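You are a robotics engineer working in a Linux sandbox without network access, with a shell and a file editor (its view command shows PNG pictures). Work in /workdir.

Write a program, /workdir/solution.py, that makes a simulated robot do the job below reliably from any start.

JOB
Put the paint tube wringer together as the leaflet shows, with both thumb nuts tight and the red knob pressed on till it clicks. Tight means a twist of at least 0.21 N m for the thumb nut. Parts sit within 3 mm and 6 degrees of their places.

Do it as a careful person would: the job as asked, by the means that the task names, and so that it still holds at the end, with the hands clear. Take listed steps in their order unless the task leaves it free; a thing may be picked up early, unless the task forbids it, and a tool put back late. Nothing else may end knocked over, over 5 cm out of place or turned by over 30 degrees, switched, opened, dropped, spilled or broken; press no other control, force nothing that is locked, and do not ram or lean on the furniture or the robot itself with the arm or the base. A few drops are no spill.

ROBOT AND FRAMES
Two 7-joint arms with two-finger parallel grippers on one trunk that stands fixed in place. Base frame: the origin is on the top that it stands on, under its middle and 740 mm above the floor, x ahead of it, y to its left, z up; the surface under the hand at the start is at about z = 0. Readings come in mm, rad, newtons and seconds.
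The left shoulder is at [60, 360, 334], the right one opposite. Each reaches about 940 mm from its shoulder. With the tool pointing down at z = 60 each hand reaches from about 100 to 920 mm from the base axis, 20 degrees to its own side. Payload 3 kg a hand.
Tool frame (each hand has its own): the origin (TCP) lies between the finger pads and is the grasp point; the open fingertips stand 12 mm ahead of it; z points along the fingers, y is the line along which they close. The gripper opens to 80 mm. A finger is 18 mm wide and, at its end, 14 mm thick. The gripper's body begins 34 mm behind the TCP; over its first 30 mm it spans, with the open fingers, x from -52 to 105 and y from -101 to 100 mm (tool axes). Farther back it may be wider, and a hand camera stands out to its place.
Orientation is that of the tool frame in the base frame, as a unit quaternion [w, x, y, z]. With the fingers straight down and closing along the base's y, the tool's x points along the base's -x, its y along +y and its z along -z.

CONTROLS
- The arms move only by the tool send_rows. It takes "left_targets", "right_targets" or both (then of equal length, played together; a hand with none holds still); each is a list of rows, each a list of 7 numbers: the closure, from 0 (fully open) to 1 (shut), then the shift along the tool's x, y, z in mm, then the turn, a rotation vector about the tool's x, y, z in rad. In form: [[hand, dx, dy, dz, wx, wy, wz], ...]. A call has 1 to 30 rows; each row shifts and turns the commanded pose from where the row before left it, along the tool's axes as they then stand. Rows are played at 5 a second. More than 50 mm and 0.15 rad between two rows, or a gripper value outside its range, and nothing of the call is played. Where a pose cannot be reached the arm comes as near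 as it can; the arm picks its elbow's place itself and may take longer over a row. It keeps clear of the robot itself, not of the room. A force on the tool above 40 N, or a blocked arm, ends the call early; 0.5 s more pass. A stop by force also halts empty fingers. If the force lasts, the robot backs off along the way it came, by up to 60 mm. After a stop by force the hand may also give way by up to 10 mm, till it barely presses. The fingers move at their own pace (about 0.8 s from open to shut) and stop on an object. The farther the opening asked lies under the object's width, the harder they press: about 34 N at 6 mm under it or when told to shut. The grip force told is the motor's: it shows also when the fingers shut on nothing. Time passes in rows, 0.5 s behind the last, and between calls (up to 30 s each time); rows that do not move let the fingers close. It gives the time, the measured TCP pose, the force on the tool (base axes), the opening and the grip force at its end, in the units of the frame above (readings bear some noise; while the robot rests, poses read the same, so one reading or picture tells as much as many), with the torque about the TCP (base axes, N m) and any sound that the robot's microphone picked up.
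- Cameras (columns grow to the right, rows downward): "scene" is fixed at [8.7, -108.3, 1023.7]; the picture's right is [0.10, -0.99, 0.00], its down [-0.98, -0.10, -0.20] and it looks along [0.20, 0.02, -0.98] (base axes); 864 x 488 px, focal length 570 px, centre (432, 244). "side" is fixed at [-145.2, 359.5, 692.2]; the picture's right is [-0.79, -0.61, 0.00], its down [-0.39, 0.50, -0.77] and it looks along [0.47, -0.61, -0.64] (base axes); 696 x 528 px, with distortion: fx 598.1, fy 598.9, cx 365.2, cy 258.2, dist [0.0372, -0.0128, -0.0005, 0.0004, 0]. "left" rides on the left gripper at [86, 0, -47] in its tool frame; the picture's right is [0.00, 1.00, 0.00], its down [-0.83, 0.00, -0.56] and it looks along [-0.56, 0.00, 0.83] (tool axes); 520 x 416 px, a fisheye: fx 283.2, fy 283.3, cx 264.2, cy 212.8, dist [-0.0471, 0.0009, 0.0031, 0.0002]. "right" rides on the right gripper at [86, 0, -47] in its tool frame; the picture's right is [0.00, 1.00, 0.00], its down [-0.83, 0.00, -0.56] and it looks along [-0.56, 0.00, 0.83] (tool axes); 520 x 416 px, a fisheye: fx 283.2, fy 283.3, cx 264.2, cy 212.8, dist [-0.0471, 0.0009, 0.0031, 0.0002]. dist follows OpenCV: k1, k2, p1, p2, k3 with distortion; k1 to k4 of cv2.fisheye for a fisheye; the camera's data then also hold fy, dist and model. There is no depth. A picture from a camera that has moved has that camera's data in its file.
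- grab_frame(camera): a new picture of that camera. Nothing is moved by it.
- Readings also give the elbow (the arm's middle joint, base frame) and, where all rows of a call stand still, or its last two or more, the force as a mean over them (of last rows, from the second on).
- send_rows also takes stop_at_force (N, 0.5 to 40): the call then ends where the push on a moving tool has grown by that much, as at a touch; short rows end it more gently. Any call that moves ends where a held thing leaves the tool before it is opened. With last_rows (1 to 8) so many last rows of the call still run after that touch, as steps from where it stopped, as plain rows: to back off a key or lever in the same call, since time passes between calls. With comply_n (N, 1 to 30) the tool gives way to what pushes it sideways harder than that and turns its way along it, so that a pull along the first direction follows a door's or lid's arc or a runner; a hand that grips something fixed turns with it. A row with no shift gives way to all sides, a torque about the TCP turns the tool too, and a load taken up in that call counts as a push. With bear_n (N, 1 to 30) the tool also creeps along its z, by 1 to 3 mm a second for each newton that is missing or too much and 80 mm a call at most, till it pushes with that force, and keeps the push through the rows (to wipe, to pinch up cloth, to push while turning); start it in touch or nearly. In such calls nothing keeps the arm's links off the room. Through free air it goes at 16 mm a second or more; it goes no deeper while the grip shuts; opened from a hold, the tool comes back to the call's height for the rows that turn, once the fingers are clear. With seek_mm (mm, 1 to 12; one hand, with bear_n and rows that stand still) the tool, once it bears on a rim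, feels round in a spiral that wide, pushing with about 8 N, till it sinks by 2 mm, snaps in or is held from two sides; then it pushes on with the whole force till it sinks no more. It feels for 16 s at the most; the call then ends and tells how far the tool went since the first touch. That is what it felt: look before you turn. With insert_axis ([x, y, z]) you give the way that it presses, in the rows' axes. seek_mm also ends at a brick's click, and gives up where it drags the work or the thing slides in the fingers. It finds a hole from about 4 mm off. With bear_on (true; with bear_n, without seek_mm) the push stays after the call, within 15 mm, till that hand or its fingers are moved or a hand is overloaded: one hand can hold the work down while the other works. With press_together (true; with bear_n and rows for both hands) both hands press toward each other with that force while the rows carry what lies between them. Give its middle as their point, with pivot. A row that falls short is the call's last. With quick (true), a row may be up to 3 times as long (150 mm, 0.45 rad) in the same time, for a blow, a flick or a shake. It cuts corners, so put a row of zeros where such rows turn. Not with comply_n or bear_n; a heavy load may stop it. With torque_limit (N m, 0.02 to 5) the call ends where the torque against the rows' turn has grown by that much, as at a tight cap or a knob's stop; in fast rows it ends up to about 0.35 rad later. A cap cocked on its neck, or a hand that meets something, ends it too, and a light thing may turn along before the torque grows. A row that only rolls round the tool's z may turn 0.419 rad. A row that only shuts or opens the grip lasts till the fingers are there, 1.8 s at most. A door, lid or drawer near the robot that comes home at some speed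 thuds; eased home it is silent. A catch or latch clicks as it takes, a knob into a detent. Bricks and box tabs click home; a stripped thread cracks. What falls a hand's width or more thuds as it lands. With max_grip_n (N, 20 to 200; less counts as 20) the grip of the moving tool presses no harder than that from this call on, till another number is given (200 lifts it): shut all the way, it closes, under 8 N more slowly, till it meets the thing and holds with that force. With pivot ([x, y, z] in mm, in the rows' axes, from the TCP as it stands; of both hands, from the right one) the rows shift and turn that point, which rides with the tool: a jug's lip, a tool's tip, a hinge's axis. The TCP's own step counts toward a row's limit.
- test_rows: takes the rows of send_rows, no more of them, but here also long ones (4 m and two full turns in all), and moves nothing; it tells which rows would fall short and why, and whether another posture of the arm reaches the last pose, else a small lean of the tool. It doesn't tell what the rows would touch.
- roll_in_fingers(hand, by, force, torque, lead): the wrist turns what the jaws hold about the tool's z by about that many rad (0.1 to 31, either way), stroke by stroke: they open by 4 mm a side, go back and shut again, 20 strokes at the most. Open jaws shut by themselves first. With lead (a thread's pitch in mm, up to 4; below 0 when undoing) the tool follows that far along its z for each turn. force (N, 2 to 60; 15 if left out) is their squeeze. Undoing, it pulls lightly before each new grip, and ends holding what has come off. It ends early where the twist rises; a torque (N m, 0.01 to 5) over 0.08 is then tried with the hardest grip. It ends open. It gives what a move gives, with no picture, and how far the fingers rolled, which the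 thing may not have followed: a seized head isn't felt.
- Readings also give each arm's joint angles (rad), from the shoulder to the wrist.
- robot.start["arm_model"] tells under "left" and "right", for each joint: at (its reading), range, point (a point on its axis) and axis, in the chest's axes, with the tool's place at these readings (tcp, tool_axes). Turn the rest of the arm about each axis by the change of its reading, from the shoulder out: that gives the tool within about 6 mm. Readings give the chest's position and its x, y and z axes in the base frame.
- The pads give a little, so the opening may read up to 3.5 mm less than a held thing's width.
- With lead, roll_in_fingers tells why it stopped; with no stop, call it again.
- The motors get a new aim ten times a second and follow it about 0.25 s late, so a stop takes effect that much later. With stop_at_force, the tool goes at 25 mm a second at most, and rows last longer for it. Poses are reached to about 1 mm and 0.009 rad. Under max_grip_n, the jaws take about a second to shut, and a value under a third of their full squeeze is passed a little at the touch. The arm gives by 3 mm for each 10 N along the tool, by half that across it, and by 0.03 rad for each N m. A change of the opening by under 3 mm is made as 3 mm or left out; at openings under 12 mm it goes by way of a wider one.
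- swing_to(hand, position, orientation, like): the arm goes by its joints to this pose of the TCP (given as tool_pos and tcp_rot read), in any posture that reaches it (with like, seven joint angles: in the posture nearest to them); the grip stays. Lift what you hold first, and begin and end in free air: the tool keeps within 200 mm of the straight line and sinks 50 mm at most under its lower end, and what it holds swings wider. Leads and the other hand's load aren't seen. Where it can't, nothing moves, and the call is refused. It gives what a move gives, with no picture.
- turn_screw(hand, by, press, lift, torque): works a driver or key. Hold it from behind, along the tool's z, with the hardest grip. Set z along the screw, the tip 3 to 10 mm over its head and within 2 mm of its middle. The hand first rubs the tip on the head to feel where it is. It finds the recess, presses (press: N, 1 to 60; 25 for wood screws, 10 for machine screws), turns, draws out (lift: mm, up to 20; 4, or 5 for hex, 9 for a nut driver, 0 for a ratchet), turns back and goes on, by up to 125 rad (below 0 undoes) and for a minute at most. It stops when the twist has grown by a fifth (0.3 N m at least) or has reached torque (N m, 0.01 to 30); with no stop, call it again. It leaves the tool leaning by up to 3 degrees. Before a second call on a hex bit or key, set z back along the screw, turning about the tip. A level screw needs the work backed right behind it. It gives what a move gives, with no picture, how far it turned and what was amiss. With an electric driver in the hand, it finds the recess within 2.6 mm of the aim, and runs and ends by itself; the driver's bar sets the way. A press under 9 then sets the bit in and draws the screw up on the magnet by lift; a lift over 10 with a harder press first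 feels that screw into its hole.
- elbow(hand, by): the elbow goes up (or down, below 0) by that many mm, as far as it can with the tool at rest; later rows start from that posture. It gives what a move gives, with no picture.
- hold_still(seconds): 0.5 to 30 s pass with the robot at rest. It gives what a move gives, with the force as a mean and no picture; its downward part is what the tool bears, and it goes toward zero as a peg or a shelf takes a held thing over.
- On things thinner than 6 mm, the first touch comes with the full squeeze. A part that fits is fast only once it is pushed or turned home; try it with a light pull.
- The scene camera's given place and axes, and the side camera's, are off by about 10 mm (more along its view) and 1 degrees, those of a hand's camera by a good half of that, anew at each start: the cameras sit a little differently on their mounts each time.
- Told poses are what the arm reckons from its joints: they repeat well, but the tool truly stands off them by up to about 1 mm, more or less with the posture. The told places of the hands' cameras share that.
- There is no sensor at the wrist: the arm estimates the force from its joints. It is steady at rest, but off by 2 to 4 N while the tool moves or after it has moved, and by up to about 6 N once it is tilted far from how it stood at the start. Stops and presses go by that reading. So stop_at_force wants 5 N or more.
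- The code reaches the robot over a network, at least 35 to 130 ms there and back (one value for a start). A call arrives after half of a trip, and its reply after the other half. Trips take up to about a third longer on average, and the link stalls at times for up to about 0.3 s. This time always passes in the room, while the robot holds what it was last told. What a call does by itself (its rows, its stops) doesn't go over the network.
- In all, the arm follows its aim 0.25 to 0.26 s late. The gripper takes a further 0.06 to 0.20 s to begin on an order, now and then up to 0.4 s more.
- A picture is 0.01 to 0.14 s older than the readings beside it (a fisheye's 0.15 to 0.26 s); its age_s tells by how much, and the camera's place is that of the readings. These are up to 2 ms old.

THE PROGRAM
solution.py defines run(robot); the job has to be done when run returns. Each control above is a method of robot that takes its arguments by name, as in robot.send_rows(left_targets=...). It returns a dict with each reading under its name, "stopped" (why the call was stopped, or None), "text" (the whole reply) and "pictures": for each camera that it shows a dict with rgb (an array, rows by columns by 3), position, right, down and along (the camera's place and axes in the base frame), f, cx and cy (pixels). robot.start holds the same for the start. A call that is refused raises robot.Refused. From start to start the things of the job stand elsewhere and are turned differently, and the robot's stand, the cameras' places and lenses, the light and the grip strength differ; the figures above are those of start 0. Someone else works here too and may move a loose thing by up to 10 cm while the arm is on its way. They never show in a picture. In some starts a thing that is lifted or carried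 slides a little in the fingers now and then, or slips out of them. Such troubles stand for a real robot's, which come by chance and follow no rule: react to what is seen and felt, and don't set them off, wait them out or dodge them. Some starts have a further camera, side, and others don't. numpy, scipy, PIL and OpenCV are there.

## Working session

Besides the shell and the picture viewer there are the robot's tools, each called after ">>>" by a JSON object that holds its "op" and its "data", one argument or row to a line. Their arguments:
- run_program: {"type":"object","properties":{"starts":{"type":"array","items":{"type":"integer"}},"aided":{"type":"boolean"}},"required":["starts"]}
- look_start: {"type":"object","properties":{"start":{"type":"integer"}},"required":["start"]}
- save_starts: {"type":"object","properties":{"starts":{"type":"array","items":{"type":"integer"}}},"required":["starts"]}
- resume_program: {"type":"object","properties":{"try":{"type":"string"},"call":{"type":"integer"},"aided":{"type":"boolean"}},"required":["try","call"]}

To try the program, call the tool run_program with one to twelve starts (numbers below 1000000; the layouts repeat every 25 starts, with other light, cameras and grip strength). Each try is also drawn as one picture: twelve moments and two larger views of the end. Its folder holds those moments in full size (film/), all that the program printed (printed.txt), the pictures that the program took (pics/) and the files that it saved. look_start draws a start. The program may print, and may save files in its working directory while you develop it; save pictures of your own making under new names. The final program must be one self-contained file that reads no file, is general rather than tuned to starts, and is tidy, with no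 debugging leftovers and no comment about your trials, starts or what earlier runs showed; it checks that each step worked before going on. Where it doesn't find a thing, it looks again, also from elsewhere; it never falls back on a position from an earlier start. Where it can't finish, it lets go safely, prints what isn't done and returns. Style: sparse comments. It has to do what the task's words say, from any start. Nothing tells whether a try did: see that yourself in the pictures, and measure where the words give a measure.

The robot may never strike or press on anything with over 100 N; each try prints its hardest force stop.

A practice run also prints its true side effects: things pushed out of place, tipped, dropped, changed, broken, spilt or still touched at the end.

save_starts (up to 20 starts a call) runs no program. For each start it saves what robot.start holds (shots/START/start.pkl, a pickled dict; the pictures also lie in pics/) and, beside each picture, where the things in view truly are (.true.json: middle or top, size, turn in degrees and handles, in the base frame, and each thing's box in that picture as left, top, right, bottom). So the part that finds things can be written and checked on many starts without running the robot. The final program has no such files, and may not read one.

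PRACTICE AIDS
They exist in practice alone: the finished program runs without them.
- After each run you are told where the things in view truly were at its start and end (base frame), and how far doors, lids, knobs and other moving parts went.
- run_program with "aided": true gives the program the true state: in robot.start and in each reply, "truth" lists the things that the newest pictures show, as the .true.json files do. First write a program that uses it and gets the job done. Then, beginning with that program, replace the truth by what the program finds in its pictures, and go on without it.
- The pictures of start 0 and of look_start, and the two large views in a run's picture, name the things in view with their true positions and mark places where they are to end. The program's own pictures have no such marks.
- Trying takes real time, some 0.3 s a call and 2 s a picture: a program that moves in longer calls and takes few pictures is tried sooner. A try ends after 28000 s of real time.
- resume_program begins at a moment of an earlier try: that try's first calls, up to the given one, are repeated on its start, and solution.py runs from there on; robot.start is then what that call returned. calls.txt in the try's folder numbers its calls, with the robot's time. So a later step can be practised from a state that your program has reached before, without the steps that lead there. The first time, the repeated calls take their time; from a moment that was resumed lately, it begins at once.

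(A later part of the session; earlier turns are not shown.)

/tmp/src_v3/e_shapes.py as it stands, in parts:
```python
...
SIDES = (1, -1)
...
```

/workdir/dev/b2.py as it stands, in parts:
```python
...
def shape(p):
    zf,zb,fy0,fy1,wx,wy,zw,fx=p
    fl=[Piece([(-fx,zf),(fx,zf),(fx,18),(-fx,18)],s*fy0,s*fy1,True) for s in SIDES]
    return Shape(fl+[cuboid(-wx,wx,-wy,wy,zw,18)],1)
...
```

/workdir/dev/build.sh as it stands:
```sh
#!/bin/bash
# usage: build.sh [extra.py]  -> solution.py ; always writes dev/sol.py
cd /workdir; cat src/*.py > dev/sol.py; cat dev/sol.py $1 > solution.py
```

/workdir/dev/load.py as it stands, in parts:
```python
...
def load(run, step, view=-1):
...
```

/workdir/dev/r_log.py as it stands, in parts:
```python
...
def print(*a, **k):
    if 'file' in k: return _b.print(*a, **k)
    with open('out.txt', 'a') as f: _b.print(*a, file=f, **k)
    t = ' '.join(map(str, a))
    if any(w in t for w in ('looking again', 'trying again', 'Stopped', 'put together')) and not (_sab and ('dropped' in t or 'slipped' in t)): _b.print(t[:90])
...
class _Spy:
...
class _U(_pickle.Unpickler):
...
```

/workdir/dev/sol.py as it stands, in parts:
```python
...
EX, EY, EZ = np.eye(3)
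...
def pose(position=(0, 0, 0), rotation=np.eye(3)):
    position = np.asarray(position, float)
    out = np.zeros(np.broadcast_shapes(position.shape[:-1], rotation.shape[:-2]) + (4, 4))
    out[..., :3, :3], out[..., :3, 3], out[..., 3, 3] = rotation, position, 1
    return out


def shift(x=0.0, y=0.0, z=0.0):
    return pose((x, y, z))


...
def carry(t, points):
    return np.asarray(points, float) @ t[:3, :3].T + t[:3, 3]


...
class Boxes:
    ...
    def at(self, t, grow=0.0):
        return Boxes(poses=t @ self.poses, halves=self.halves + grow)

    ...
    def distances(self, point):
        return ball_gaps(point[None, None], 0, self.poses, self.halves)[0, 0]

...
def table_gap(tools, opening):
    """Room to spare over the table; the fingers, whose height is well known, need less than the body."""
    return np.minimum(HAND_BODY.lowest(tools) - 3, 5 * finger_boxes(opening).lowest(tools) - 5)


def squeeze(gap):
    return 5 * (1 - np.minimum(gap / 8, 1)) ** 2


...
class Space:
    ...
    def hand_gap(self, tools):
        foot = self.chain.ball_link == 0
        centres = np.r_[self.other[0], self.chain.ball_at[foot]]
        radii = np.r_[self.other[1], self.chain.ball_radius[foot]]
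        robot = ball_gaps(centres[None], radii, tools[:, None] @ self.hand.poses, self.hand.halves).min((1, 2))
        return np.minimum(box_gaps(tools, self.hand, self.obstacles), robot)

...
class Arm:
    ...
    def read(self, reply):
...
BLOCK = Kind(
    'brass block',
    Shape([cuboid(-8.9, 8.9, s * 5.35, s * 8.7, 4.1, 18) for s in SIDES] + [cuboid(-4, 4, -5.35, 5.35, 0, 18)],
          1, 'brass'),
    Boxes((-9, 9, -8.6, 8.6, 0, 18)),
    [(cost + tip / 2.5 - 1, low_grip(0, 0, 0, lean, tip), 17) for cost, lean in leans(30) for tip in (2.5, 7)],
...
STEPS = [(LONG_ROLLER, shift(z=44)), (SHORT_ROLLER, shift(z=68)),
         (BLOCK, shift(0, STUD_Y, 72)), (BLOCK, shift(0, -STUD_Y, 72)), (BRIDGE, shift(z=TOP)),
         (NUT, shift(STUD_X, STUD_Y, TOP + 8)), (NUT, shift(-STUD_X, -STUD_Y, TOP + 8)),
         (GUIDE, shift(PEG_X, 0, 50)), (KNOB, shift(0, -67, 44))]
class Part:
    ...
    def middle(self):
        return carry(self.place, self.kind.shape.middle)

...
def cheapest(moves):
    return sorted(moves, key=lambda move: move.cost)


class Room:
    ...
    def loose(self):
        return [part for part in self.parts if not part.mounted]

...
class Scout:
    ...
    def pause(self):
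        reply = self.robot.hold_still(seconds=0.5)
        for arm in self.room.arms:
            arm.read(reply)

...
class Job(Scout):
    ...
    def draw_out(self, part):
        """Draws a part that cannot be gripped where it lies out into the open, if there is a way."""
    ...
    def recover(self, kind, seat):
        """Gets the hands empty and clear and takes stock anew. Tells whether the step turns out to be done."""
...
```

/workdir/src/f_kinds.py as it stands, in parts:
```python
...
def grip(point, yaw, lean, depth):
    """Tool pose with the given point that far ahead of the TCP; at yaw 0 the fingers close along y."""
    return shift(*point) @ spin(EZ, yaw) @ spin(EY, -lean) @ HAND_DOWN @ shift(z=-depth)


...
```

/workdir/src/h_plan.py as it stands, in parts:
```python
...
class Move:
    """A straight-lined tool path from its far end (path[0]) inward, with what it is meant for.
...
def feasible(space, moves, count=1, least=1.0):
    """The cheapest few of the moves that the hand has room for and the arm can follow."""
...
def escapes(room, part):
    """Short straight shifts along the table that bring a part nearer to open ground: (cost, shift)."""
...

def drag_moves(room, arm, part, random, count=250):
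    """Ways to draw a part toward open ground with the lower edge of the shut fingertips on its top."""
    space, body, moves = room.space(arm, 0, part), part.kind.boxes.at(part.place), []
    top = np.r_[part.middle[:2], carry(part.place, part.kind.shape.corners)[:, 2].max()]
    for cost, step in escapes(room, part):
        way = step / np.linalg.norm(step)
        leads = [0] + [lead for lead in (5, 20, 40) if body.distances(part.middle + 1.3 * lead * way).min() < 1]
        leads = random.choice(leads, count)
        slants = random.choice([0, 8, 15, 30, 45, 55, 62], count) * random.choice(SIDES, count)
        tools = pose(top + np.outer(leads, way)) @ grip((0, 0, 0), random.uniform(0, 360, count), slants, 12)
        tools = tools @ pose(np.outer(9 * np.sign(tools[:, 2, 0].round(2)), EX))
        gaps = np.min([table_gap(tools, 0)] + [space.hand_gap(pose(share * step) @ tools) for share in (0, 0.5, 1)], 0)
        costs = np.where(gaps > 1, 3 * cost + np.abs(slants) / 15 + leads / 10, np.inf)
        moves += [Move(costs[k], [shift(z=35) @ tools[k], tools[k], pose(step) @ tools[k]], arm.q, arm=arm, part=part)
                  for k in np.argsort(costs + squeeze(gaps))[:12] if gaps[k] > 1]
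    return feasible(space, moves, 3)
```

```bash
cd /workdir; cat runs/067_start7000/out.txt | cut -c1-260 | head -120
```

```text
#0 #1 #2 #3 #4 #5 leaflet 0.7 [469. -96.] 1
#6 #7 #8 #9 right camera fitted, share 0.73 0 [-0.013 -2.884  5.147  0.006  0.001 -0.   ] [ 310.1 -148.8    0. ] 0.48
leaflet 0.7 [469. -95.] 1
long roller [(0.72, 157.0, -6.0), (0.51, 469.0, 47.0)]
short roller [(0.75, 98.0, -12.0)]
red knob [(0.68, 397.0, -73.0), (0.6, 405.0, -84.0)]
bridge plate [(0.94, 267.0, -318.0)]
tube guide [(0.71, 135.0, -217.0), (0.46, 123.0, -217.0), (0.37, -22.0, -74.0)]
brass block [(0.78, 119.0, -492.0), (0.75, 269.0, -47.0)]
brass block [(0.75, 269.0, -47.0)]
thumb nut [(0.92, 420.0, -488.0)]
thumb nut [(0.91, 376.0, -202.0)]
[step 0 call 55 cpu 66] hemmed red knob 15.0 []
hemmed brass block 15.7 []
hemmed thumb nut 15.6 []
long roller right direct 10.1 at 106.0
#10   above: 0.87 [ 1.59 -0.45  0.6  -0.01 -0.    0.02]
#11   down: 0.86 [ 0.2   0.55  1.25  0.01 -0.   -0.  ]
#12   in hand: 0.93/0.93 [ 0.2  0.8 -0.8] [0.  0.4 0.1]  frame: 0.68 [ 0.1 -0.2  1.4]
#13   in hand: 0.91/0.92 [ 0.6  0.8 -0.6] [-0.   0.6  0. ]  frame: 0.70 [ 0.  -0.2  1.1]
  in: False [0.1 0.3 1.3] [1.6 4.  1.4]
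#14   seated: 0.82 1 [-0.5  0.8  1.6] 0.6
[step 1 call 91 cpu 78] short roller right shift 14.6 at 168.3
#15   above: 0.78 [-3.88 -0.42 -0.64  0.   -0.   -0.01]
short roller right shift 14.3 at 187.4
#16   above: 0.80 [-0.52  0.5   0.03 -0.   -0.    0.03]
#17   down: 0.57 [ 0.41  0.7  -0.07  0.01 -0.    0.01]
#18   in hand: 0.83/0.83 [-0.2  0.1 -1. ] [-0.  -0.2 -0.1]  put down [-0.4 -0.5  0.3] [275.  77.  12.]
#19   lies: 0.79 [-0.17 -2.48  0.24  0.    0.   -0.  ]
short roller right direct 3.8 at 232.4
#20   above: 0.80 [ 0.24  2.61  0.06 -0.    0.    0.  ]
#21   down: 0.72 [-0.1   0.54  1.07  0.    0.   -0.  ]
#22   in hand: 0.88/0.88 [-0.1 -0.7  0.3] [-0.   0.7 -0.2]  frame: 0.73 [-0.4  0.1  0.5]
#23   in hand: 0.90/0.89 [-0.1 -0.7  0.4] [-0.   0.8 -0.3]  frame: 0.71 [-0.3 -0.1  0.4]
  in: True [0.2 0.2 0.2] [0.5 2.4 1.5]
#24   seated: 0.83 1 [0.  0.6 1.3] 2.5
[step 2 call 174 cpu 96] brass block right direct 9.1 at 281.5
#25   above: 0.87 [ 1.59 -0.74  0.05 -0.   -0.   -0.01]
#26   down: 0.89 [-0.58  0.18  0.77  0.    0.    0.01]
#27   in hand: 0.94/0.94 [-0.   0.4  0.2] [ 0.  -0.5 -0.1]  frame: 0.69 [-0.1 -1.   0.9]
#28   in hand: 0.95/0.94 [-0.3  0.4  0.1] [-0.  -1.2 -0.1]  frame: 0.66 [ 0.5 -0.7  0.9]
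  in: False [ 0.1 -0.3  0.5] [0.  0.7 1.3]
#29   seated: 0.85 1 [ 0.2 -0.4  0.3] 1.5
[step 3 call 210 cpu 98] brass block right shift 18.7 at 346.0
#30   above: 0.56 [0.04 1.75 0.06 0.   0.   0.02]
#31   down: 0.91 [ 0.12 -0.4   0.34  0.01  0.01  0.  ]
#32   in hand: 0.93/0.87 [-0.8  1.1 -0.7] [ 0.3 -1.4  0.4]  put down [-0.7  0.1  0.5] [ 350. -423.    0.]
#33   lies: 0.85 [-1.96  0.43  0.08  0.    0.   -0.  ]
brass block right direct 4.7 at 395.8
#34   above: 0.85 [-0.79 -0.02  0.03 -0.   -0.    0.01]
#35   down: 0.95 [-0.5   0.38  0.75 -0.   -0.01 -0.01]
#36   in hand: 0.94/0.95 [-0.1  0.2  0.1] [ 0.2 -0.6  0.2]  frame: 0.67 [-0.2  0.1  0.6]
#37   in hand: 0.94/0.96 [-0.3  0.3  0. ] [-0.3 -1.4  0.2]  frame: 0.70 [0.1 0.1 0.8]
  in: False [-0.4 -0.2  0.7] [1.6 0.5 2.2]
#38   seated: 0.88 1 [-0.3 -0.7 -0.2] 0.3
[step 4 call 286 cpu 114] bridge plate right direct 3.1 at 440.9
#39   above: 0.98 [-0.38  0.72  0.19 -0.   -0.    0.  ]
#40   down: 0.93 [-0.28 -0.37  0.38  0.   -0.01 -0.  ]
#41   in hand: 0.94/0.95 [-0.2  0.2  0. ] [ 0.2 -0.  -0.1]  frame: 0.72 [0.6 0.1 0.6]
#42   in hand: 0.91/0.92 [-0.3  0.1  0.1] [ 0.1 -0.  -0.2]  frame: 0.72 [ 0.6 -0.1  0.5]
  in: False [-0.4 -0.1  0.2] [0.  0.6 4.8]
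#43   seated: 0.89 1 [-0.3 -0.4  0.7] 0.2
[step 5 call 324 cpu 117] thumb nut right direct 3.6 at 493.8
#44   above: 0.65 [ 1.26 -2.04 -0.    0.    0.   -0.  ]
#45   down: 0.59 [ 0.02  0.24 -0.01 -0.   -0.    0.  ]
#46   in hand: 0.90/0.90 [-0.5  0.1 -0. ] [-0.1  0.4 -0. ]  frame: 0.63 [ 0.1 -0.3  0. ]
#47   in hand: 0.90/0.90 [-0.8  0.3  0.3] [-0.1  0.5 -0. ]  frame: 0.67 [ 0.3 -0.3  0.3]
  touch: [1.  0.9 6.1] [0.7 4.2 2. ]
  roll: {'by': 31, 'lead': 1.0, 'torque': 0.25} [ 326.9 -104.2  116.1] [0.045 0.384 1.772] 17.279 None
  roll: {'by': 31, 'lead': 1.0, 'torque': 0.25} [ 327.6 -103.3  114.6] [0.03  0.37  1.785] 16.93 None
  roll: {'by': 31, 'lead': 1.0, 'torque': 0.25} [ 327.1 -104.2  115.5] [0.035 0.354 0.443] 3.578 the twist at the wrist rose to the torque asked for
  roll: {'by': 1.2, 'force': 60, 'torque': 0.42} [ 327.2 -104.2  114.5] [0.03  0.351 0.646] 0.017 the twist at the wrist rose to the torque asked for
[step 6 call 373 cpu 118] thumb nut right shift 15.3 at 717.5
#48   above: 0.68 [ 0.72 -0.08  0.   -0.    0.   -0.  ]
#49   down: 0.57 [-0.79  0.85  0.77  0.    0.   -0.  ]
#50   in hand: 0.84/0.85 [-0.6  0.7 -0. ] [-0.8 -0.3  0.1]  put down [ 0.5 -0.4  0.3] [ 375. -323.    0.]
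#51   lies: 0.72 [-0.68  0.37  0.02  0.    0.    0.  ]
thumb nut right direct 8.7 at 771.6
#52   above: 0.84 [ 0.39 -0.13 -0.02  0.   -0.   -0.  ]
#53   down: 0.62 [-0.31 -0.31  0.61  0.    0.01  0.  ]
#54   in hand: 0.87/0.89 [-0.7 -0.   0.2] [ 0.5 -1.5 -0. ]  frame: 0.63 [0.2 0.9 0.8]
#55   in hand: 0.89/0.89 [-1.1  0.2  0.4] [ 0.4 -2.1 -0. ]  frame: 0.63 [0.1 0.9 0.6]
  touch: [-0.2 -0.  10.8] [-0.1  1.9  1.7]
  seek: [-1.1  0.5  6. ] stopped in row 10 (right hand): it sank and bears again, or is held from two sides; the commanded pose is now the measured one
  roll: {'by': 31, 'lead': 1.0, 'torque': 0.25} [ 293.7 -194.6  115.2] [-2.279 -0.562  2.082] 4.974 None
  roll: {'by': 31, 'lead': 1.0, 'torque': 0.25} [ 293.1 -194.4  112.4] [-2.304 -0.576  2.007] 6.597 None
  roll: {'by': 31, 'lead': 1.0, 'torque': 0.25} [ 293.  -196.2  112.2] [-2.22  -0.567  2.075] 9.599 None
  roll: {'by': 31, 'lead': 1.0, 'torque': 0.25} [ 292.3 -195.9  111.2] [-2.3   -0.583  1.834] 7.051 the twist at the wrist rose to the torque asked for
  roll: {'by': 1.2, 'force': 60, 'torque': 0.42} [ 293.4 -193.3  112.1] [-2.45  -0.511  1.1  ] 1.204 None
  roll: {'by': 1.2, 'force': 60, 'torque': 0.33} [ 291.7 -193.9  111.7] [-2.628 -0.471  0.932] 0.716 the force on the tool passed its limit at 40 N (the readings are from after the stop); the commanded pose is now the measured one
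  roll: {'by': 1.2, 'force': 60, 'torque': 0.27} [ 293.4 -193.9  112.7] [-2.499 -0.508  0.895] 1.204 None
  roll: {'by': 31, 'lead': 1.0, 'torque': 0.25} [ 292.7 -194.   112.6] [-2.679 -0.459  0.007] 5.253 the twist at the wrist rose to the torque asked for
  roll: {'by': 1.2, 'force': 60, 'torque': 0.42} [ 293.  -193.8  114.6] [-2.642 -0.478  0.031] 0.035 the twist at the wrist rose to the torque asked for
[step 7 call 458 cpu 138] tube guide right direct 5.5 at 1281.6
#56   above: 0.91 [-1.33 -1.8   0.09 -0.    0.    0.  ]
#57   down: 0.86 [-0.37  0.08  0.09 -0.   -0.   -0.  ]
#58   in hand: 0.93/0.93 [-0.4 -0.6 -0.3] [ 0.1  0.4 -0.3]  frame: 0.62 [-0.9 -0.1  0.5]
#59   in hand: 0.93/0.94 [-0.2 -0.4 -0.2] [-0.2  1.  -0.3]  frame: 0.67 [-0.3 -0.   0.4]
  in: False [-0.3  0.1 -0.2] [2.3 0.5 9. ]
#60   seated: 0.75 1 [-0.7  0.3  0.1] 0.9
[step 8 call 495 cpu 144] red knob right shift 15.2 at 1340.7
#61   above: 0.80 [-0.38 -0.28  0.1  -0.    0.    0.02]
#62   down: 0.85 [ 1.58 -0.27  2.02 -0.   -0.    0.  ]
#63   in hand: 0.92/0.91 [-0.7 -0.3  1.4] [-0.4 -0.   0.3]  put down [0.1 0.4 0.8] [375.  52.  24.]
#64   lies: 0.79 [-2.24 -0.11  0.11  0.   -0.    0.01]
red knob right direct 1.6 at 1382.8
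#65   above: 0.67 [-1.03 -0.18  0.06 -0.    0.   -0.01]
#66   down: 0.70 [ 0.02  0.34  0.84 -0.01 -0.   -0.01]
R R #67   in hand: 0.91/0.93 [-0.3 -0.4  0. ] [ 0.1 -1.1 -0.3]  frame: 0.88 [-0.6 -0.8 -0.1]
#68   in hand: 0.86/0.86 [-1.1 -0.2  0. ] [ 0.3 -1.7 -0.6]  frame: 0.00 [ 0.  0. -0.]
  touch: [ 0.5 -3.9 -0.4] [ 0.2 -4.1  2. ]
< snap @562>   press: [-0.4 -1.9  0.5] [ 1.1 -2.9  3.1] True heard: snap | stops so far: 1, the hardest at 40 N | stopped in row 10 (right hand): it sank and bears again, or is held from two sides; the commanded pose is now the measured one
The wringer is put together.
```

```bash
cd /workdir; cat src/d_arm.py; cat > dev/r_drag.py <<'E'

def run(robot):
    np.set_printoptions(suppress=True)
    spy = _Spy(robot); spy.n = 210
    with open('/workdir/runs/067_start7000/state3.pkl', 'rb') as f:
        u = _U(f); u.spy = spy; job = u.load()
    job.pause()
    real = drag_moves
    for lo, hi in ((40, 90), (0, 20)):
        def steep(room, arm, part, random):
            class R:
                def choice(self, a, n):
                    if 62 in list(a): a = [x for x in a if lo <= x <= hi]
                    return random.choice(a, n)
                uniform = random.uniform
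            moves = real(room, arm, part, R())
            print('drag moves', arm.side, [(round(m.cost, 1), m.path[1][:3, 2].round(2), m.path[1][:3, 3].round(), m.path[2][:3, 3].round()) for m in moves[:2]])
            return moves
        globals()['drag_moves'] = steep
        part = next(p for p in job.room.loose() if p.kind is BLOCK)
        print('block at', part.middle.round())
        try: job.draw_out(part)
        except Failed as e:
            print(e); job.recover(*STEPS[3])
    print('block at', [p.middle.round() for p in job.room.loose() if p.kind is BLOCK])
E
cat dev/r_log.py dev/r_drag.py > /tmp/extra.py; dev/build.sh /tmp/extra.py
```

```text
# ---------------------------------------------------------------- arm control

class Arm:
    def __init__(self, robot, side):
        self.robot, self.side = robot, side
        self.chain = Chain(robot.start, side)
        self.lens = np.eye(4)
        self.calibrated = False
        self.parked = np.eye(4)
        self.closure = 0.0
        self.held = self.in_hand = self.as_taken = self.held_width = None
        self.way_out = []
        self.clicked = False
        self.read(robot.start)

    def read(self, reply):
        self.reply = reply
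        w, x, y, z = reply[self.side + '_tcp_rot']
        self.tool = pose(reply[self.side + '_tool_pos'], Rotation.from_quat([x, y, z, w]).as_matrix())
        self.q = np.array(reply[self.side + '_joint angles'])
        self.width = reply[self.side + '_gripper_width']
        self.force = np.array(reply[self.side + '_wrist_force'])
        heard = reply.get('text', '').partition('heard:')[2].partition('\n')[0]
        self.clicked |= 'click' in heard or 'snap' in heard
        return reply['stopped']

    def rows(self, waypoints, speed):
        rows, at = [], self.tool
        for target in waypoints:
            distance, angle = apart(at, target)
            n = max(1, int(np.ceil(max(distance / (speed / 5), angle / min(8, speed / 10)))))
            for i in range(n):
                step = inverse(between(at, target, i / n)) @ between(at, target, (i + 1) / n)
                rows.append([self.closure, *step[:3, 3].tolist(), *rotvec(step[:3, :3]).tolist()])
            at = target
        return rows

    def play(self, rows, **options):
        for i in range(0, len(rows), 30):
            if self.read(self.robot.send_rows(**{self.side + '_targets': rows[i:i + 30]}, **options)):
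                break
        return self.reply['stopped']

    def still(self, count=1):
        return [[self.closure] + [0.0] * 6] * count

    def move(self, *waypoints, speed=100, **options):
        return self.play(self.rows(waypoints, speed) + self.still(), **options)

    def feel_to(self, target):
        """Goes on gently, and fails at a touch well short of the target."""
        self.way_out.append(self.tool)
        back = np.eye(4) if self.held else stand_off(target, self.tool)
        detour = [back @ self.tool, back @ target] if np.linalg.norm(back[:3, 3]) > 2 else []
        if self.move(*detour, target, speed=50, stop_at_force=8) and apart(self.tool, target)[0] > 2.5:
            raise Failed(f'the {self.side} hand met something on its way')

    def back_out(self):
        if self.way_out and not self.held:
            back = stand_off(self.tool, self.way_out[-1])
            if np.linalg.norm(back[:3, 3]) > 2:
                self.way_out = [back @ tool for tool in self.way_out + [self.tool]]
        while self.way_out:
            target = self.way_out.pop()
            if self.move(target, speed=50, stop_at_force=15):
                self.move(target, speed=25, stop_at_force=25)
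            elif not self.held and apart(self.tool, target)[0] > 5:
                # At the edge of its reach the hand gets on by turning away from the wrist's limit.
                relief = spin(EZ, 10 * np.sign((self.chain.low + self.chain.high)[6] / 2 - self.q[6]))
                self.move(pose(target[:3, 3], self.tool[:3, :3]) @ relief, speed=25, stop_at_force=15)

    def settle_at(self, target, speed, tolerance):
        for attempt in range(5):
            if self.move(target, speed=speed):
                raise Failed(f'the {self.side} hand was stopped: {self.reply["stopped"]}')
            if max(apart(self.tool, target)) < tolerance + 0.1 * attempt:
                return
        if max(apart(self.tool, target)) > 2:
            raise Failed(f'the {self.side} hand cannot reach its pose')

    def can_follow(self, waypoints):
        text = self.robot.test_rows(**{self.side + '_targets': self.rows(waypoints, 100)[:30]})['text']
        return 'would fall short' not in text

    def open_to(self, width, **options):
        self.closure = float(np.clip(1 - width / 80, 0, 1))
        self.play(self.still(), **options)

    def press(self, way, force, seek):
        self.play(self.still(10), bear_n=force, seek_mm=seek, insert_axis=(way @ self.tool[:3, :3]).tolist())

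    def roll(self, **options):
        """Turns what is between the fingers clockwise, and tells whether the torque asked for was reached."""
        stopped = self.read(self.robot.roll_in_fingers(hand=self.side, **options))
        self.closure = 1 - self.width / 80
        self.way_out = [pose(tool[:3, 3], self.tool[:3, :3]) for tool in self.way_out]
        print('  roll:', options, self.tool[:3, 3], self.q[4:], self.reply.get('fingers rolled'), stopped)  # dbg
        return 'torque asked for' in str(stopped)

    def swing(self, q, target=None):
        """Goes straight in joint space, in hops short enough for the arm to make no detour. Tells if it got there."""
        chain, line = self.chain, np.linspace(self.q, q, 11)
        track = chain.forward(line)[:, :3, 3]
        bulge = np.linalg.norm(track - np.linspace(track[0], track[-1], 11), axis=1).max()
        if bulge < 100 and track[:, 2].min() > min(track[0, 2], track[-1, 2]) - 25:
            goal = chain.forward(q) if target is None else target
            x, y, z, w = Rotation.from_matrix(goal[:3, :3]).as_quat().tolist()
            try:
                if self.read(self.robot.swing_to(hand=self.side, position=goal[:3, 3].tolist(),
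                                                 orientation=[w, x, y, z], like=q.tolist())):
                    raise Failed(f'the {self.side} arm was stopped: {self.reply["stopped"]}')
                reached, wanted = chain.balls(chain.links(np.array([self.q, q])))
                return np.linalg.norm(reached - wanted, axis=1).max() < 60
            except self.robot.Refused:
                if np.abs(q - self.q).max() < 0.3:
                    return False
        return self.swing(line[5]) and self.swing(q, target)

    def links(self):
        upper = self.chain.ball_link > 0
        return Boxes(poses=pose(self.chain.balls(self.chain.links(self.q))[upper]),
                     halves=np.outer(self.chain.ball_radius[upper], [0.85] * 3))
```

>>> {"op": "resume_program", "data": {
  "try": "067_start7000",
  "call": 210,
  "aided": true
}}

```text
start 7000: the program ran to its end; ended at 531 s after 86 calls; force stops 0; side effects: none; picture: runs/068_start7000/film.png
truly, at the start (base frame, mm): long axle roller middle [159.0, -7.0, 24.0], turned 14.0 degrees; short axle roller middle [103.0, -12.0, 24.0], turned 14.0 degrees; brass pressure block middle [270.0, -48.0, 9.0], turned -101.0 degrees; brass pressure block middle [119.0, -491.0, 9.0], turned -95.0 degrees; bridge plate middle [265.0, -318.0, 4.0], turned -62.0 degrees; tube guide middle [134.0, -217.0, 8.0], turned 179.0 degrees; thumb nut middle [376.0, -203.0, 8.0], turned 109.0 degrees; thumb nut middle [419.0, -491.0, 8.0], turned -48.0 degrees; red hand knob middle [397.0, -75.0, 29.0], turned 119.0 degrees; wringer leaflet middle [568.0, -96.0, 133.0], turned -89.0 degrees; wheel chock middle [391.0, -63.0, 12.0], turned -61.0 degrees
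truly, at the end (base frame, mm): long axle roller middle [310.0, -159.0, 44.0], turned 0.0 degrees; short axle roller middle [310.0, -151.0, 68.0], turned 180.0 degrees; brass pressure block middle [310.0, -105.0, 81.0], turned -90.0 degrees; brass pressure block middle [118.0, -530.0, 9.0], turned -94.0 degrees; bridge plate middle [265.0, -318.0, 4.0], turned -62.0 degrees; tube guide middle [134.0, -217.0, 8.0], turned 179.0 degrees; thumb nut middle [376.0, -203.0, 8.0], turned 109.0 degrees; thumb nut middle [419.0, -491.0, 8.0], turned -48.0 degrees; red hand knob middle [397.0, -75.0, 29.0], turned 119.0 degrees; pink mold half middle [306.0, 608.0, 13.0], turned -87.0 degrees; wooden wedge middle [255.0, 528.0, 8.0], turned -87.0 degrees; blue mold half middle [216.0, 608.0, 10.0], turned -87.0 degrees; pressure plate middle [399.0, 555.0, 5.0], turned -92.0 degrees; wooden wedge middle [255.0, 484.0, 8.0], turned -94.0 degrees
```

```bash
cd /workdir; cat runs/068_start7000/out.txt | cut -c1-400; grep -n -A1 "bear_n" runs/068_start7000/log.txt | cut -c1-700
```

```text
block at [ 119. -492.    9.]
drag moves right [(np.float64(4.6), array([-0.67,  0.47, -0.57]), array([ 123., -495.,   32.]), array([ 103., -545.,   32.])), (np.float64(4.7), array([-0.79,  0.21, -0.57]), array([ 124., -493.,   32.]), array([  84., -553.,   32.]))]
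  drag from [0.2 0.1 0.5] [-20. -50.   0.] [-1.2 -1.5  5.2]
the brass block had to be drawn into the open
[recover call 220] #0 #1 #2 brass block [(0.79, 118.0, -491.0), (0.74, 117.0, -491.0), (0.7, 117.0, -491.0)]
#3 #4 #5   examined [0.76, 0.63, 0.6, 0.54, 0.53, 0.65]
block at [ 118. -491.    9.]
drag moves right [(np.float64(1.3), array([-0.1 ,  0.24, -0.97]), array([ 116., -486.,   32.]), array([ 116., -526.,   32.])), (np.float64(2.2), array([-0.09,  0.24, -0.97]), array([ 116., -486.,   32.]), array([ 116., -536.,   32.]))]
  drag from [0.1 0.1 0.5] [  0. -40.   0.] [0.  0.  3.9]
the brass block had to be drawn into the open
[recover call 258] #6 #7 #8 brass block [(0.81, 119.0, -531.0), (0.74, 118.0, -530.0), (0.7, 118.0, -531.0)]
#9 #10 #11   examined [0.76, 0.59, 0.61, 0.53, 0.52, 0.59]
block at [array([ 118., -530.,    9.])]
19:220 send_rows 8567, -0.8605759142703846, -1.0049566883849562e-16, -5.96471528798151e-17, 3.475471701061091e-17], [1.0, 0.0, 0.0, 0.0, 0.0, 0.0, 0.0]], 'stop_at_force': 15, 'bear_n': 8, 'insert_axis': [-0.8184886943632347, 0.004158786010556026, 0.5745075819329852]} 
20-    clock: 352.4 | right_tool_pos: [103.4, -545.5, 28.5] | right_tcp_rot: [-0.441, 0.264, 0.847, 0.135] | right_wrist_force: [-1.1, -1.0, 2.9] | right_moment: [-0.11, 0.06, 0.15] | right_gripper_width: 0.0 | right_finger_force: 23.7 | right_joint angles: [1.225, -0.529, -2.416, 2.693, -0.792, 1.215, 0.264] | right_elbow: [39.0, -578.9, 576.1] | right joints allow a turn about the tool's z of: [1.92, -4.189]
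--
95:258 send_rows 4741235, -1.0529953415672821, 1.853138088778537e-17, -1.408300576233485e-17, 1.2625642405100317e-18], [1.0, 0.0, 0.0, 0.0, 0.0, 0.0, 0.0]], 'stop_at_force': 15, 'bear_n': 8, 'insert_axis': [0.2536968780140311, 0.0040300472640101, 0.9672753758909526]} 
96-    clock: 453.4 | right_tool_pos: [116.2, -526.4, 32.8] | right_tcp_rot: [-0.074, 0.823, -0.553, -0.105] | right_wrist_force: [0.1, 3.2, 6.3] | right_moment: [-0.1, -0.04, 0.08] | right_gripper_width: 0.0 | right_finger_force: 25.9 | right_joint angles: [1.408, -0.482, -2.463, 2.733, 2.382, -0.387, 0.866] | right_elbow: [78.2, -568.8, 583.9] | right joints allow a turn about the tool's z of: [1.222, -1.047]
```

```bash
cd /workdir; python3 - <<'E'
import re
s=open('src/h_plan.py').read()
i=s.index('def drag_moves')
new='''def drag_moves(room, arm, part, random, count=400):
    """Ways to draw a part toward open ground with the shut fingertips, set on its top or hooked over its far edge."""
    space, body, moves = room.space(arm, 0, part), part.kind.boxes.at(part.place), []
    corners = carry(part.place, part.kind.shape.corners)
    top = np.r_[part.middle[:2], corners[:, 2].max()]
    for cost, step in escapes(room, part):
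        way = step / np.linalg.norm(step)
        slants = random.choice([0, 8, 15, 30, 45, 55, 62], count) * random.choice(SIDES, count)
        hooked = np.abs(slants) > 30
        leads = [-4] + [lead for lead in (20, 40) if body.distances(top + (lead + 10) * way).min() < 1]
        leads = np.where(hooked, ((corners - top) @ way).min() - 5, random.choice(leads, count))
        tools = pose(top + np.outer(leads, way)) @ grip((0, 0, 0), random.uniform(0, 360, count), slants, 12)
        tools = tools @ pose(np.outer(9 * hooked * np.sign(tools[:, 2, 0]), EX))
        gaps = np.min([table_gap(tools, 0)] + [space.hand_gap(pose(share * step) @ tools) for share in (0, 0.5, 1)], 0)
        gaps[hooked & (tools[:, :3, 2] @ way > -0.6)] = 0
        costs = np.where(gaps > 1, 3 * cost + np.abs(slants) / 15 + np.maximum(leads, 0) / 10, np.inf)
        moves += [Move(costs[k], [shift(z=35) @ tools[k], tools[k], pose(step) @ tools[k]], arm.q, arm=arm, part=part)
                  for k in np.argsort(costs + squeeze(gaps))[:12] if gaps[k] > 1]
    return feasible(space, moves, 3)


'''
open('src/h_plan.py','w').write(s[:i]+new)
E
dev/build.sh; cat dev/load.py; grep -n "BLOCK\b" -B1 -A6 src/f_kinds.py src/e_shapes.py | head -80; grep -n "def grip" -A8 src/*.py; grep -n "FOOT_BOXES =" -A2 src/*.py; ls /tmp/t*.py
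```

```text
"""job = load(run_dir, step): the job as pickled at that step, with parts and arm as in the last logged view."""
import pickle, glob, numpy as np
exec(''.join(open(f).read() for f in sorted(glob.glob('/workdir/src/*.py'))))
KINDS = {k.name: k for k, _ in STEPS}
class U(pickle.Unpickler):
    def persistent_load(self, i): return None if i == 'robot' else globals()[i[2:]] if i.startswith('C:') else KINDS[i]
def load(run, step, view=-1):
    job = U(open(f'/workdir/runs/{run}/state{step}.pkl', 'rb')).load()
    vs = []
    with open(f'/workdir/runs/{run}/views.pkl', 'rb') as f:
        while True:
            try: vs.append(pickle.load(f)[1:])
            except EOFError: break
    if view is not None:
        reply, truth, side, state = vs[view]
        job.room.parts = []
        for name, place, mounted in state['parts']:
            p = Part(KINDS[name], place); p.mounted = mounted; job.room.parts.append(p)
        for arm in job.room.arms: arm.read(reply)
    job.room.surveyed = True
    return job
np.set_printoptions(suppress=True, precision=2, linewidth=160)
src/f_kinds.py-88-LONG_AXLE = Shape([rod(0, 0, 3.9, -65, -55, True)], 0.2, 'grey', EY)
src/f_kinds.py:89:BLOCK = Kind(
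src/f_kinds.py-90-    'brass block',
src/f_kinds.py-91-    Shape([cuboid(-8.9, 8.9, s * 5.35, s * 8.7, 4.1, 18) for s in SIDES] + [cuboid(-4, 4, -5.35, 5.35, 0, 18)],
src/f_kinds.py-92-          1, 'brass'),
src/f_kinds.py-93-    Boxes((-9, 9, -8.6, 8.6, 0, 18)),
src/f_kinds.py-94-    [(cost + tip / 2.5 - 1, low_grip(0, 0, 0, lean, tip), 17) for cost, lean in leans(30) for tip in (2.5, 7)],
src/f_kinds.py-95-    [Pinch(patch(x=(-9, 9), z=(4, 18)), 0, 17), Pinch(patch(y=(-8.5, 8.5), z=(4, 18)), 90, 18, 1)],
--
src/f_kinds.py-145-STEPS = [(LONG_ROLLER, shift(z=44)), (SHORT_ROLLER, shift(z=68)),
src/f_kinds.py:146:         (BLOCK, shift(0, STUD_Y, 72)), (BLOCK, shift(0, -STUD_Y, 72)), (BRIDGE, shift(z=TOP)),
src/f_kinds.py-147-         (NUT, shift(STUD_X, STUD_Y, TOP + 8)), (NUT, shift(-STUD_X, -STUD_Y, TOP + 8)),
src/f_kinds.py-148-         (GUIDE, shift(PEG_X, 0, 50)), (KNOB, shift(0, -67, 44))]
src/f_kinds.py-149-
src/f_kinds.py-150-
src/f_kinds.py-151-class Part:
src/f_kinds.py-152-    def __init__(self, kind, place):
src/f_kinds.py:3:def grip(point, yaw, lean, depth):
src/f_kinds.py-4-    """Tool pose with the given point that far ahead of the TCP; at yaw 0 the fingers close along y."""
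src/f_kinds.py-5-    return shift(*point) @ spin(EZ, yaw) @ spin(EY, -lean) @ HAND_DOWN @ shift(z=-depth)
src/f_kinds.py-6-
src/f_kinds.py-7-
src/f_kinds.py-8-def low_grip(x, y, yaw, lean, tip):
src/f_kinds.py-9-    """A grip whose fingertips end at the given height."""
src/f_kinds.py-10-    angle = np.radians(lean)
src/f_kinds.py-11-    return grip((x, y, tip + 6 * np.cos(angle) + 9 * abs(np.sin(angle))), yaw, lean, 6)
src/e_shapes.py:136:FOOT_BOXES = Boxes((-156, 8, -96, 96, 0, 16), (-135, 0, -68, 68, 0, 100), (0, 66, -45, 45, 0, 140),
src/e_shapes.py-137-                   (-55, 45, -62, 62, 0, 140))
src/e_shapes.py-138-MAST_BOXES = Boxes((-48, 48, -48, 48, 0, 40), (-110, 66, -32, 32, 40, 85), (-30, 30, -25, 25, 0, 1200))
/tmp/t1.py
/tmp/t2.py
/tmp/t3.py
/tmp/t4.py
/tmp/t5.py
/tmp/t6.py
/tmp/t7.py
```

```bash
cd /workdir; cat > /tmp/t8.py <<'E'
exec(open('/workdir/dev/load.py').read())
import time
job = load('067_start7000', 3, None)
part = next(p for p in job.room.loose() if p.kind is BLOCK)
for xy in ((126,-431),(140,-420),(150,-360),(100,-445),(119,-491)):
    part.place[:2,3]=xy
    t=time.time()
    ms = drag_moves(job.room, job.right, part, job.random)
    print(xy, round(time.time()-t,1), len(escapes(job.room, part)), [(round(m.cost, 1), m.path[1][:3, 2].round(2), m.path[1][:3, 3].round(), m.path[2][:3, 3].round()) for m in ms[:2]])
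E
python3 /tmp/t8.py; cat dev/r_log.py dev/r_drag.py > /tmp/extra.py; sed -i 's/((40, 90), (0, 20))/((40, 90), (50, 90))/' /tmp/extra.py; dev/build.sh /tmp/extra.py
```

```text
(126, -431) 8.1 72 []
(140, -420) 6.9 67 []
(150, -360) 6.0 53 []
(100, -445) 8.8 78 []
(119, -491) 9.5 68 [(np.float64(2.5), array([-0.14,  0.22, -0.97]), array([ 122., -490.,   30.]), array([ 102., -540.,   30.])), (np.float64(2.5), array([-0.08,  0.25, -0.97]), array([ 121., -490.,   30.]), array([ 101., -540.,   30.]))]
```

>>> {"op": "resume_program", "data": {
  "try": "067_start7000",
  "call": 210,
  "aided": true
}}

```text
start 7000: the program ran to its end; ended at 452 s after 54 calls; force stops 0; side effects: none; picture: runs/069_start7000/film.png
truly, at the start (base frame, mm): long axle roller middle [159.0, -7.0, 24.0], turned 14.0 degrees; short axle roller middle [103.0, -12.0, 24.0], turned 14.0 degrees; brass pressure block middle [270.0, -48.0, 9.0], turned -101.0 degrees; brass pressure block middle [119.0, -491.0, 9.0], turned -95.0 degrees; bridge plate middle [265.0, -318.0, 4.0], turned -62.0 degrees; tube guide middle [134.0, -217.0, 8.0], turned 179.0 degrees; thumb nut middle [376.0, -203.0, 8.0], turned 109.0 degrees; thumb nut middle [419.0, -491.0, 8.0], turned -48.0 degrees; red hand knob middle [397.0, -75.0, 29.0], turned 119.0 degrees; wringer leaflet middle [568.0, -96.0, 133.0], turned -89.0 degrees; wheel chock middle [391.0, -63.0, 12.0], turned -61.0 degrees
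truly, at the end (base frame, mm): long axle roller middle [310.0, -159.0, 44.0], turned 0.0 degrees; short axle roller middle [310.0, -151.0, 68.0], turned 180.0 degrees; brass pressure block middle [310.0, -105.0, 81.0], turned -90.0 degrees; brass pressure block middle [132.0, -540.0, 9.0], turned -97.0 degrees; bridge plate middle [265.0, -318.0, 4.0], turned -62.0 degrees; tube guide middle [134.0, -217.0, 8.0], turned 179.0 degrees; thumb nut middle [376.0, -203.0, 8.0], turned 109.0 degrees; thumb nut middle [419.0, -491.0, 8.0], turned -48.0 degrees; red hand knob middle [397.0, -75.0, 29.0], turned 119.0 degrees; pink mold half middle [306.0, 608.0, 13.0], turned -87.0 degrees; wooden wedge middle [255.0, 528.0, 8.0], turned -87.0 degrees; blue mold half middle [216.0, 608.0, 10.0], turned -87.0 degrees; pressure plate middle [399.0, 555.0, 5.0], turned -92.0 degrees; wooden wedge middle [255.0, 484.0, 8.0], turned -94.0 degrees
```

```bash
cd /workdir; cat runs/069_start7000/out.txt | cut -c1-400; grep -n -A1 "bear_n" runs/069_start7000/log.txt | cut -c1-500
```

```text
block at [ 119. -492.    9.]
drag moves right [(np.float64(4.9), array([-0.62,  0.53, -0.57]), array([ 119., -479.,   32.]), array([ 129., -519.,   32.])), (np.float64(5.0), array([-0.64,  0.51, -0.57]), array([ 120., -479.,   32.]), array([ 130., -539.,   32.]))]
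  drag from [-0.6  0.4 -8.5] [ 10. -40.   0.] [-1.1 -1.8  5. ]
the brass block had to be drawn into the open
[recover call 220] #0 #1 #2 brass block [(0.82, 132.0, -541.0), (0.67, 130.0, -541.0), (0.62, 129.0, -540.0)]
  [no way] True #3 #4 #5   examined [0.57, 0.58, 0.54, 0.77, 0.55, 0.51]
block at [ 133. -541.   10.]
drag moves right []
drag moves left []
block at [array([ 133., -541.,   10.])]
19:220 send_rows 513, -3.1189215238000543, -3.800459292375807e-17, -1.0687718565141416e-17, 2.494670418583105e-17], [1.0, 0.0, 0.0, 0.0, 0.0, 0.0, 0.0]], 'stop_at_force': 15, 'bear_n': 8, 'insert_axis': [-0.819711831698513, 0.0018997910229874848, 0.5727729949705529]} 
20-    clock: 347.5 | right_tool_pos: [128.7, -519.5, 23.8] | right_tcp_rot: [-0.433, 0.307, 0.832, 0.159] | right_wrist_force: [-1.3, 0.5, 3.4] | right_moment: [-0.07, 0.04, 0.12] | right_gripper_width: 0.0 | right_finger_force: 23.8 | right_joint angles: [1.264, -0.56, -2.41, 2.698, -0.689, 1.173, 0.337] | right_elbow: [46.0, -586.0, 569.0] | right joints allow a turn about the tool's z of: [1.92, -4.363]
```

```bash
cd /workdir; cat > /tmp/t8.py <<'E'
exec(open('/workdir/dev/load.py').read())
import time
job = load('067_start7000', 3, None)
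part = next(p for p in job.room.loose() if p.kind is BLOCK)
real = feasible
def feasible(space, moves, *a):
    print('  candidates', len(moves), [(round(m.cost,1), m.path[1][:3,2].round(2), m.path[1][:3,3].round(), (m.path[2]-m.path[1])[:2,3].round()) for m in cheapest(moves)[:4]])
    return real(space, moves, *a)
for xy in ((126,-431),(150,-360),(100,-445),(135,-440),(160,-400)):
  for arm in (job.right, job.left):
    part.place[:2,3]=xy
    t=time.time()
    ms = drag_moves(job.room, arm, part, job.random)
    print(xy, arm.side, round(time.time()-t,1), len(escapes(job.room, part)), [(round(m.cost, 1), m.path[1][:3, 2].round(2), m.path[1][:3, 3].round(), m.path[2][:3, 3].round()) for m in ms[:2]])
E
python3 /tmp/t8.py; sed -n 1,400p src/c_room.py
```

```text
  candidates 0 []
(126, -431) right 8.7 72 []
  candidates 0 []
(126, -431) left 9.2 72 []
  candidates 0 []
(150, -360) right 8.3 53 []
  candidates 0 []
(150, -360) left 9.0 53 []
  candidates 0 []
(100, -445) right 13.1 78 []
  candidates 0 []
(100, -445) left 11.7 78 []
  candidates 2 [(np.float64(20.1), array([-0.11,  0.88, -0.47]), array([ 146., -433.,   32.]), array([-40., -50.])), (np.float64(21.9), array([-0.14,  0.87, -0.47]), array([ 146., -433.,   32.]), array([-30., -40.]))]
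(135, -440) right 11.1 71 []
  candidates 2 [(np.float64(20.1), array([-0.12,  0.88, -0.47]), array([ 147., -433.,   32.]), array([-40., -50.])), (np.float64(21.9), array([-0.14,  0.87, -0.47]), array([ 146., -433.,   32.]), array([-30., -40.]))]
(135, -440) left 11.2 71 []
  candidates 0 []
(160, -400) right 9.7 58 []
  candidates 0 []
(160, -400) left 5.4 58 []
# ---------------------------------------------------------------- clearances

FAR = 60.0


class Boxes:
    """Oriented boxes, each given as (x0, x1, y0, y1, z0, z1)."""

    def __init__(self, *spans, poses=None, halves=None):
        if poses is None:
            spans = np.array(spans, float).reshape(-1, 3, 2)
            poses, halves = pose(spans.mean(2)), np.ptp(spans, axis=2) / 2
        self.poses, self.halves = poses, halves

    def at(self, t, grow=0.0):
        return Boxes(poses=t @ self.poses, halves=self.halves + grow)

    def __add__(self, other):
        return Boxes(poses=np.r_[self.poses, other.poses], halves=np.r_[self.halves, other.halves])

    def distances(self, point):
        return ball_gaps(point[None, None], 0, self.poses, self.halves)[0, 0]

    def contain(self, points):
        return ball_gaps(points[None], 0, self.poses, self.halves)[0].min(1) == 0

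    def without_near(self, point, distance):
        keep = self.distances(point) > distance
        return Boxes(poses=self.poses[keep], halves=self.halves[keep])

    def lowest(self, tools):
        riding = tools[:, None] @ self.poses
        return (riding[..., 2, 3] - (np.abs(riding[..., 2, :3]) * self.halves).sum(-1)).min(1)

    def hide(self, points, eye):
        """Which points have a box between them and the eye."""
        rotations = self.poses[:, :3, :3]
        start = (eye - self.poses[:, None, :3, 3]) @ rotations
        with np.errstate(all='ignore'):
            a, b = ((side * self.halves[:, None] - start) / ((points - eye) @ rotations) for side in (1, -1))
        return (np.minimum(a, b).max(2, initial=0) < np.maximum(a, b).min(2, initial=0.995)).any(0)


CAMERA_AT = (86, 0, -47)
HAND_BODY = (Boxes((-20, 20, -100, 100, -46, -34), (-24, 24, -102, 102, -70, -46), (-31, 31, -102, 102, -100, -70),
                   (-40, 40, -80, 80, -155, -100), (-52, -24, -19, 19, -79, -43))
             + Boxes((-13, 13, -22, 22, -15, 15)).at(shift(87, 0, -62) @ spin(EY, -34))
             + Boxes((-28, 28, -6, 6, -5, 5)).at(shift(52, 0, -79) @ spin(EY, -22)))


def finger_boxes(opening):
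    return Boxes(*[(-x, x, s * (opening / 2 + y0), s * (opening / 2 + y1), z0, z1) for s in (1, -1)
                   for x, y0, y1, z0, z1 in ((9, 0, 14, -7, 12), (10, 6, 21, -18, -7), (11, 12, 28, -34, -18))])


def table_gap(tools, opening):
    """Room to spare over the table; the fingers, whose height is well known, need less than the body."""
    return np.minimum(HAND_BODY.lowest(tools) - 3, 5 * finger_boxes(opening).lowest(tools) - 5)


def squeeze(gap):
    return 5 * (1 - np.minimum(gap / 8, 1)) ** 2


def ball_gaps(centres, radii, poses, halves):
    """Gaps from balls (n, b) to boxes (n, k) or (k), as an array (n, b, k)."""
    local = (centres[:, None] - poses[..., None, :3, 3]) @ poses[..., :3, :3]
    outside = np.maximum(np.abs(local) - halves[:, None], 0)
    return (np.sqrt((outside ** 2).sum(-1)) - radii).transpose(0, 2, 1)


def box_gaps(tools, moving, fixed):
    """Least gap, by separating axes, between boxes riding on each tool pose and fixed boxes."""
    if len(tools) > 500:
        return np.r_[box_gaps(tools[:500], moving, fixed), box_gaps(tools[500:], moving, fixed)]
    riding = tools[:, None] @ moving.poses
    near = ball_gaps(riding[..., :3, 3], np.linalg.norm(moving.halves, axis=1), fixed.poses, fixed.halves)
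    n, i, j = np.nonzero(near < FAR / 2)
    a, b, ha, hb = riding[n, i], fixed.poses[j], moving.halves[i], fixed.halves[j]
    back = a[:, :3, :3].transpose(0, 2, 1)
    r, t = back @ b[:, :3, :3], rotate(back, b[:, :3, 3] - a[:, :3, 3])
    size = np.abs(r)
    one, two = [1, 2, 0], [2, 0, 1]
    faces = np.maximum(np.abs(t) - ha - rotate(size, hb),
                       np.abs(rotate(r.transpose(0, 2, 1), t)) - hb - rotate(size.transpose(0, 2, 1), ha))
    edges = (np.abs(t[:, two, None] * r[:, one] - t[:, one, None] * r[:, two])
             - ha[:, one, None] * size[:, two] - ha[:, two, None] * size[:, one]
             - hb[:, None, one] * size[:, :, two] - hb[:, None, two] * size[:, :, one])
    edges = np.where(size < 0.999, edges / np.sqrt(np.maximum(1 - r * r, 1e-6)), -FAR)
    near[n, i, j] = np.maximum(faces.max(1), edges.max((1, 2)))
    return np.minimum(near.min((1, 2)), FAR)


class Space:
    """What one arm, with a given hand shape, has to keep clear of."""

    def __init__(self, arm, other, obstacles, hand):
        self.chain, self.obstacles, self.hand = arm.chain, obstacles, hand
        self.other = (other.chain.balls(other.chain.links(other.q)),
                      other.chain.ball_radius + np.where(other.chain.ball_link > 0, 18, 0))
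        self.obstacles += HAND_BODY.at(other.tool, 25)

    def hand_gap(self, tools):
        foot = self.chain.ball_link == 0
        centres = np.r_[self.other[0], self.chain.ball_at[foot]]
        radii = np.r_[self.other[1], self.chain.ball_radius[foot]]
        robot = ball_gaps(centres[None], radii, tools[:, None] @ self.hand.poses, self.hand.halves).min((1, 2))
        return np.minimum(box_gaps(tools, self.hand, self.obstacles), robot)

    def arm_gap(self, q):
        chain = self.chain
        links = chain.links(q)
        balls, radii = chain.balls(links), chain.ball_radius
        moving = chain.ball_link > 1
        room = ball_gaps(balls[:, moving], radii[moving], self.obstacles.poses, self.obstacles.halves)
        other = np.linalg.norm(balls[:, moving, None] - self.other[0], axis=-1) - radii[moving, None] - self.other[1]
        own = (np.linalg.norm(balls[:, chain.far, None] - balls[:, None, chain.trunk], axis=-1)
               - radii[chain.far, None] - radii[chain.trunk])
        hand = ball_gaps(balls[:, chain.upper], radii[chain.upper],
                         (links[:, 7] @ chain.tool)[:, None] @ self.hand.poses, self.hand.halves)
        gaps = [room.min((1, 2)) - 10, other.min((1, 2)), own.min((1, 2)), hand.min((1, 2)) - 8]
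        return np.minimum(np.min(gaps, 0), FAR)

    def gap(self, q):
        return np.minimum(self.arm_gap(q), self.hand_gap(self.chain.forward(q)))

    def ways(self, path):
        """Postures at the start of a straight-lined tool path that can follow it, and their costs."""
        chain = self.chain
        q = chain.postures(path[0])
        q = q[chain.margin(q) > 0.02]
        if len(q):
            q = q[self.arm_gap(q) > 0]
        if not len(q):
            return q, np.zeros(0)
        poses = sampled(path, 14)
        track = chain.follow(q, poses)
        margin = chain.margin(track).min(1)
        stride = np.abs(np.diff(track, axis=1)).max((1, 2), initial=0)
        good = (np.abs(chain.forward(track) - poses).max((1, 2, 3)) < 0.3) & (stride < 0.3)
        q, track, margin, stride = q[good], track[good], margin[good], stride[good]
        if not len(q):
            return q, np.zeros(0)
        gap = np.min([self.arm_gap(track[:, i]) for i in {0, len(poses) // 2, len(poses) - 1}], 0)
        elbow = chain.balls(chain.links(q))[:, chain.ball_link == 3, 2].min(1)
        cost = (6 * (1 - np.minimum(margin / 0.2, 1)) ** 2 + 4 * (margin < 0.02)
                + 4 * (1 - np.minimum(gap / 30, 1)) ** 2
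                + 15 * np.maximum(stride - 0.08, 0) + np.maximum(560 - elbow, 0) / 120)
        return q[gap > 0], cost[gap > 0]

    def route(self, start, goal, loaded, random):
        """Joint waypoints from one posture to another, with more room the farther from both ends."""
        chain = self.chain
        ends = np.array([start, goal])
        end_gaps, end_tools = self.gap(ends), chain.forward(ends)[:, :3, 3]
        low = np.minimum(end_tools.min(0) - 10, (-20, -np.inf, 120))
        high = np.maximum(end_tools.max(0) + 10, (np.inf, np.inf, 620))

        def free(a, b):
            n = int(np.abs(b - a).max() / 0.035) + 2
            line = a + np.linspace(0, 1, n)[:, None] * (b - a)
            for q in (line[::6], line):
                tools = chain.forward(q)
                away = np.linalg.norm(tools[:, None, :3, 3] - end_tools, axis=2)
                need = np.minimum((np.minimum(0.7 * end_gaps, end_gaps - 1) + 0.1 * away).min(1), 22)
                if ((tools[:, 2, 2] > 0).any() or (tools[:, :3, 3] < low).any() or (tools[:, :3, 3] > high).any()
                        or (self.gap(q) < need).any()):
                    return False
            return True

        line = chain.forward(np.linspace(start, goal, 11))[:, :3, 3]
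        tame = np.linalg.norm(line - np.linspace(*end_tools, 11), axis=1).max() < (45 if loaded else 150)
        if tame and free(start, goal):
            return [goal]
        for height, bow in sorted(product((100, 150, 200, 270), (0, 70, 140)), key=sum):
            path = chain.arc(start, goal, height, bow)
            if all(free(a, b) for a, b in zip([start] + path, path)):
                return path
        if free(start, goal):
            return [goal]
        trees = [[[start]], [[goal]]]
        for i in range(700):
            grown, other = trees[i % 2], trees[1 - i % 2]
            aim = start + random.random() * (goal - start) + random.normal(size=7) * random.uniform(0.1, 1.0)
            aim = np.clip(aim, chain.low + 0.03, chain.high - 0.03)
            near = min(grown, key=lambda branch: np.linalg.norm(branch[-1] - aim))
            aim = near[-1] + (aim - near[-1]) * min(1, random.uniform(0.15, 1.0) / np.linalg.norm(aim - near[-1]))
            if not free(near[-1], aim):
                continue
            grown.append(near + [aim])
            meet = min(other, key=lambda branch: np.linalg.norm(branch[-1] - aim))
            if free(aim, meet[-1]):
                path = grown[-1] + meet[::-1]
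                path = path[::-1] if i % 2 else path
                out, at = [], 0
                while at < len(path) - 1:
                    at = next(k for k in range(len(path) - 1, at, -1) if k == at + 1 or free(path[at], path[k]))
                    out.append(path[at])
                return out
        return None
```

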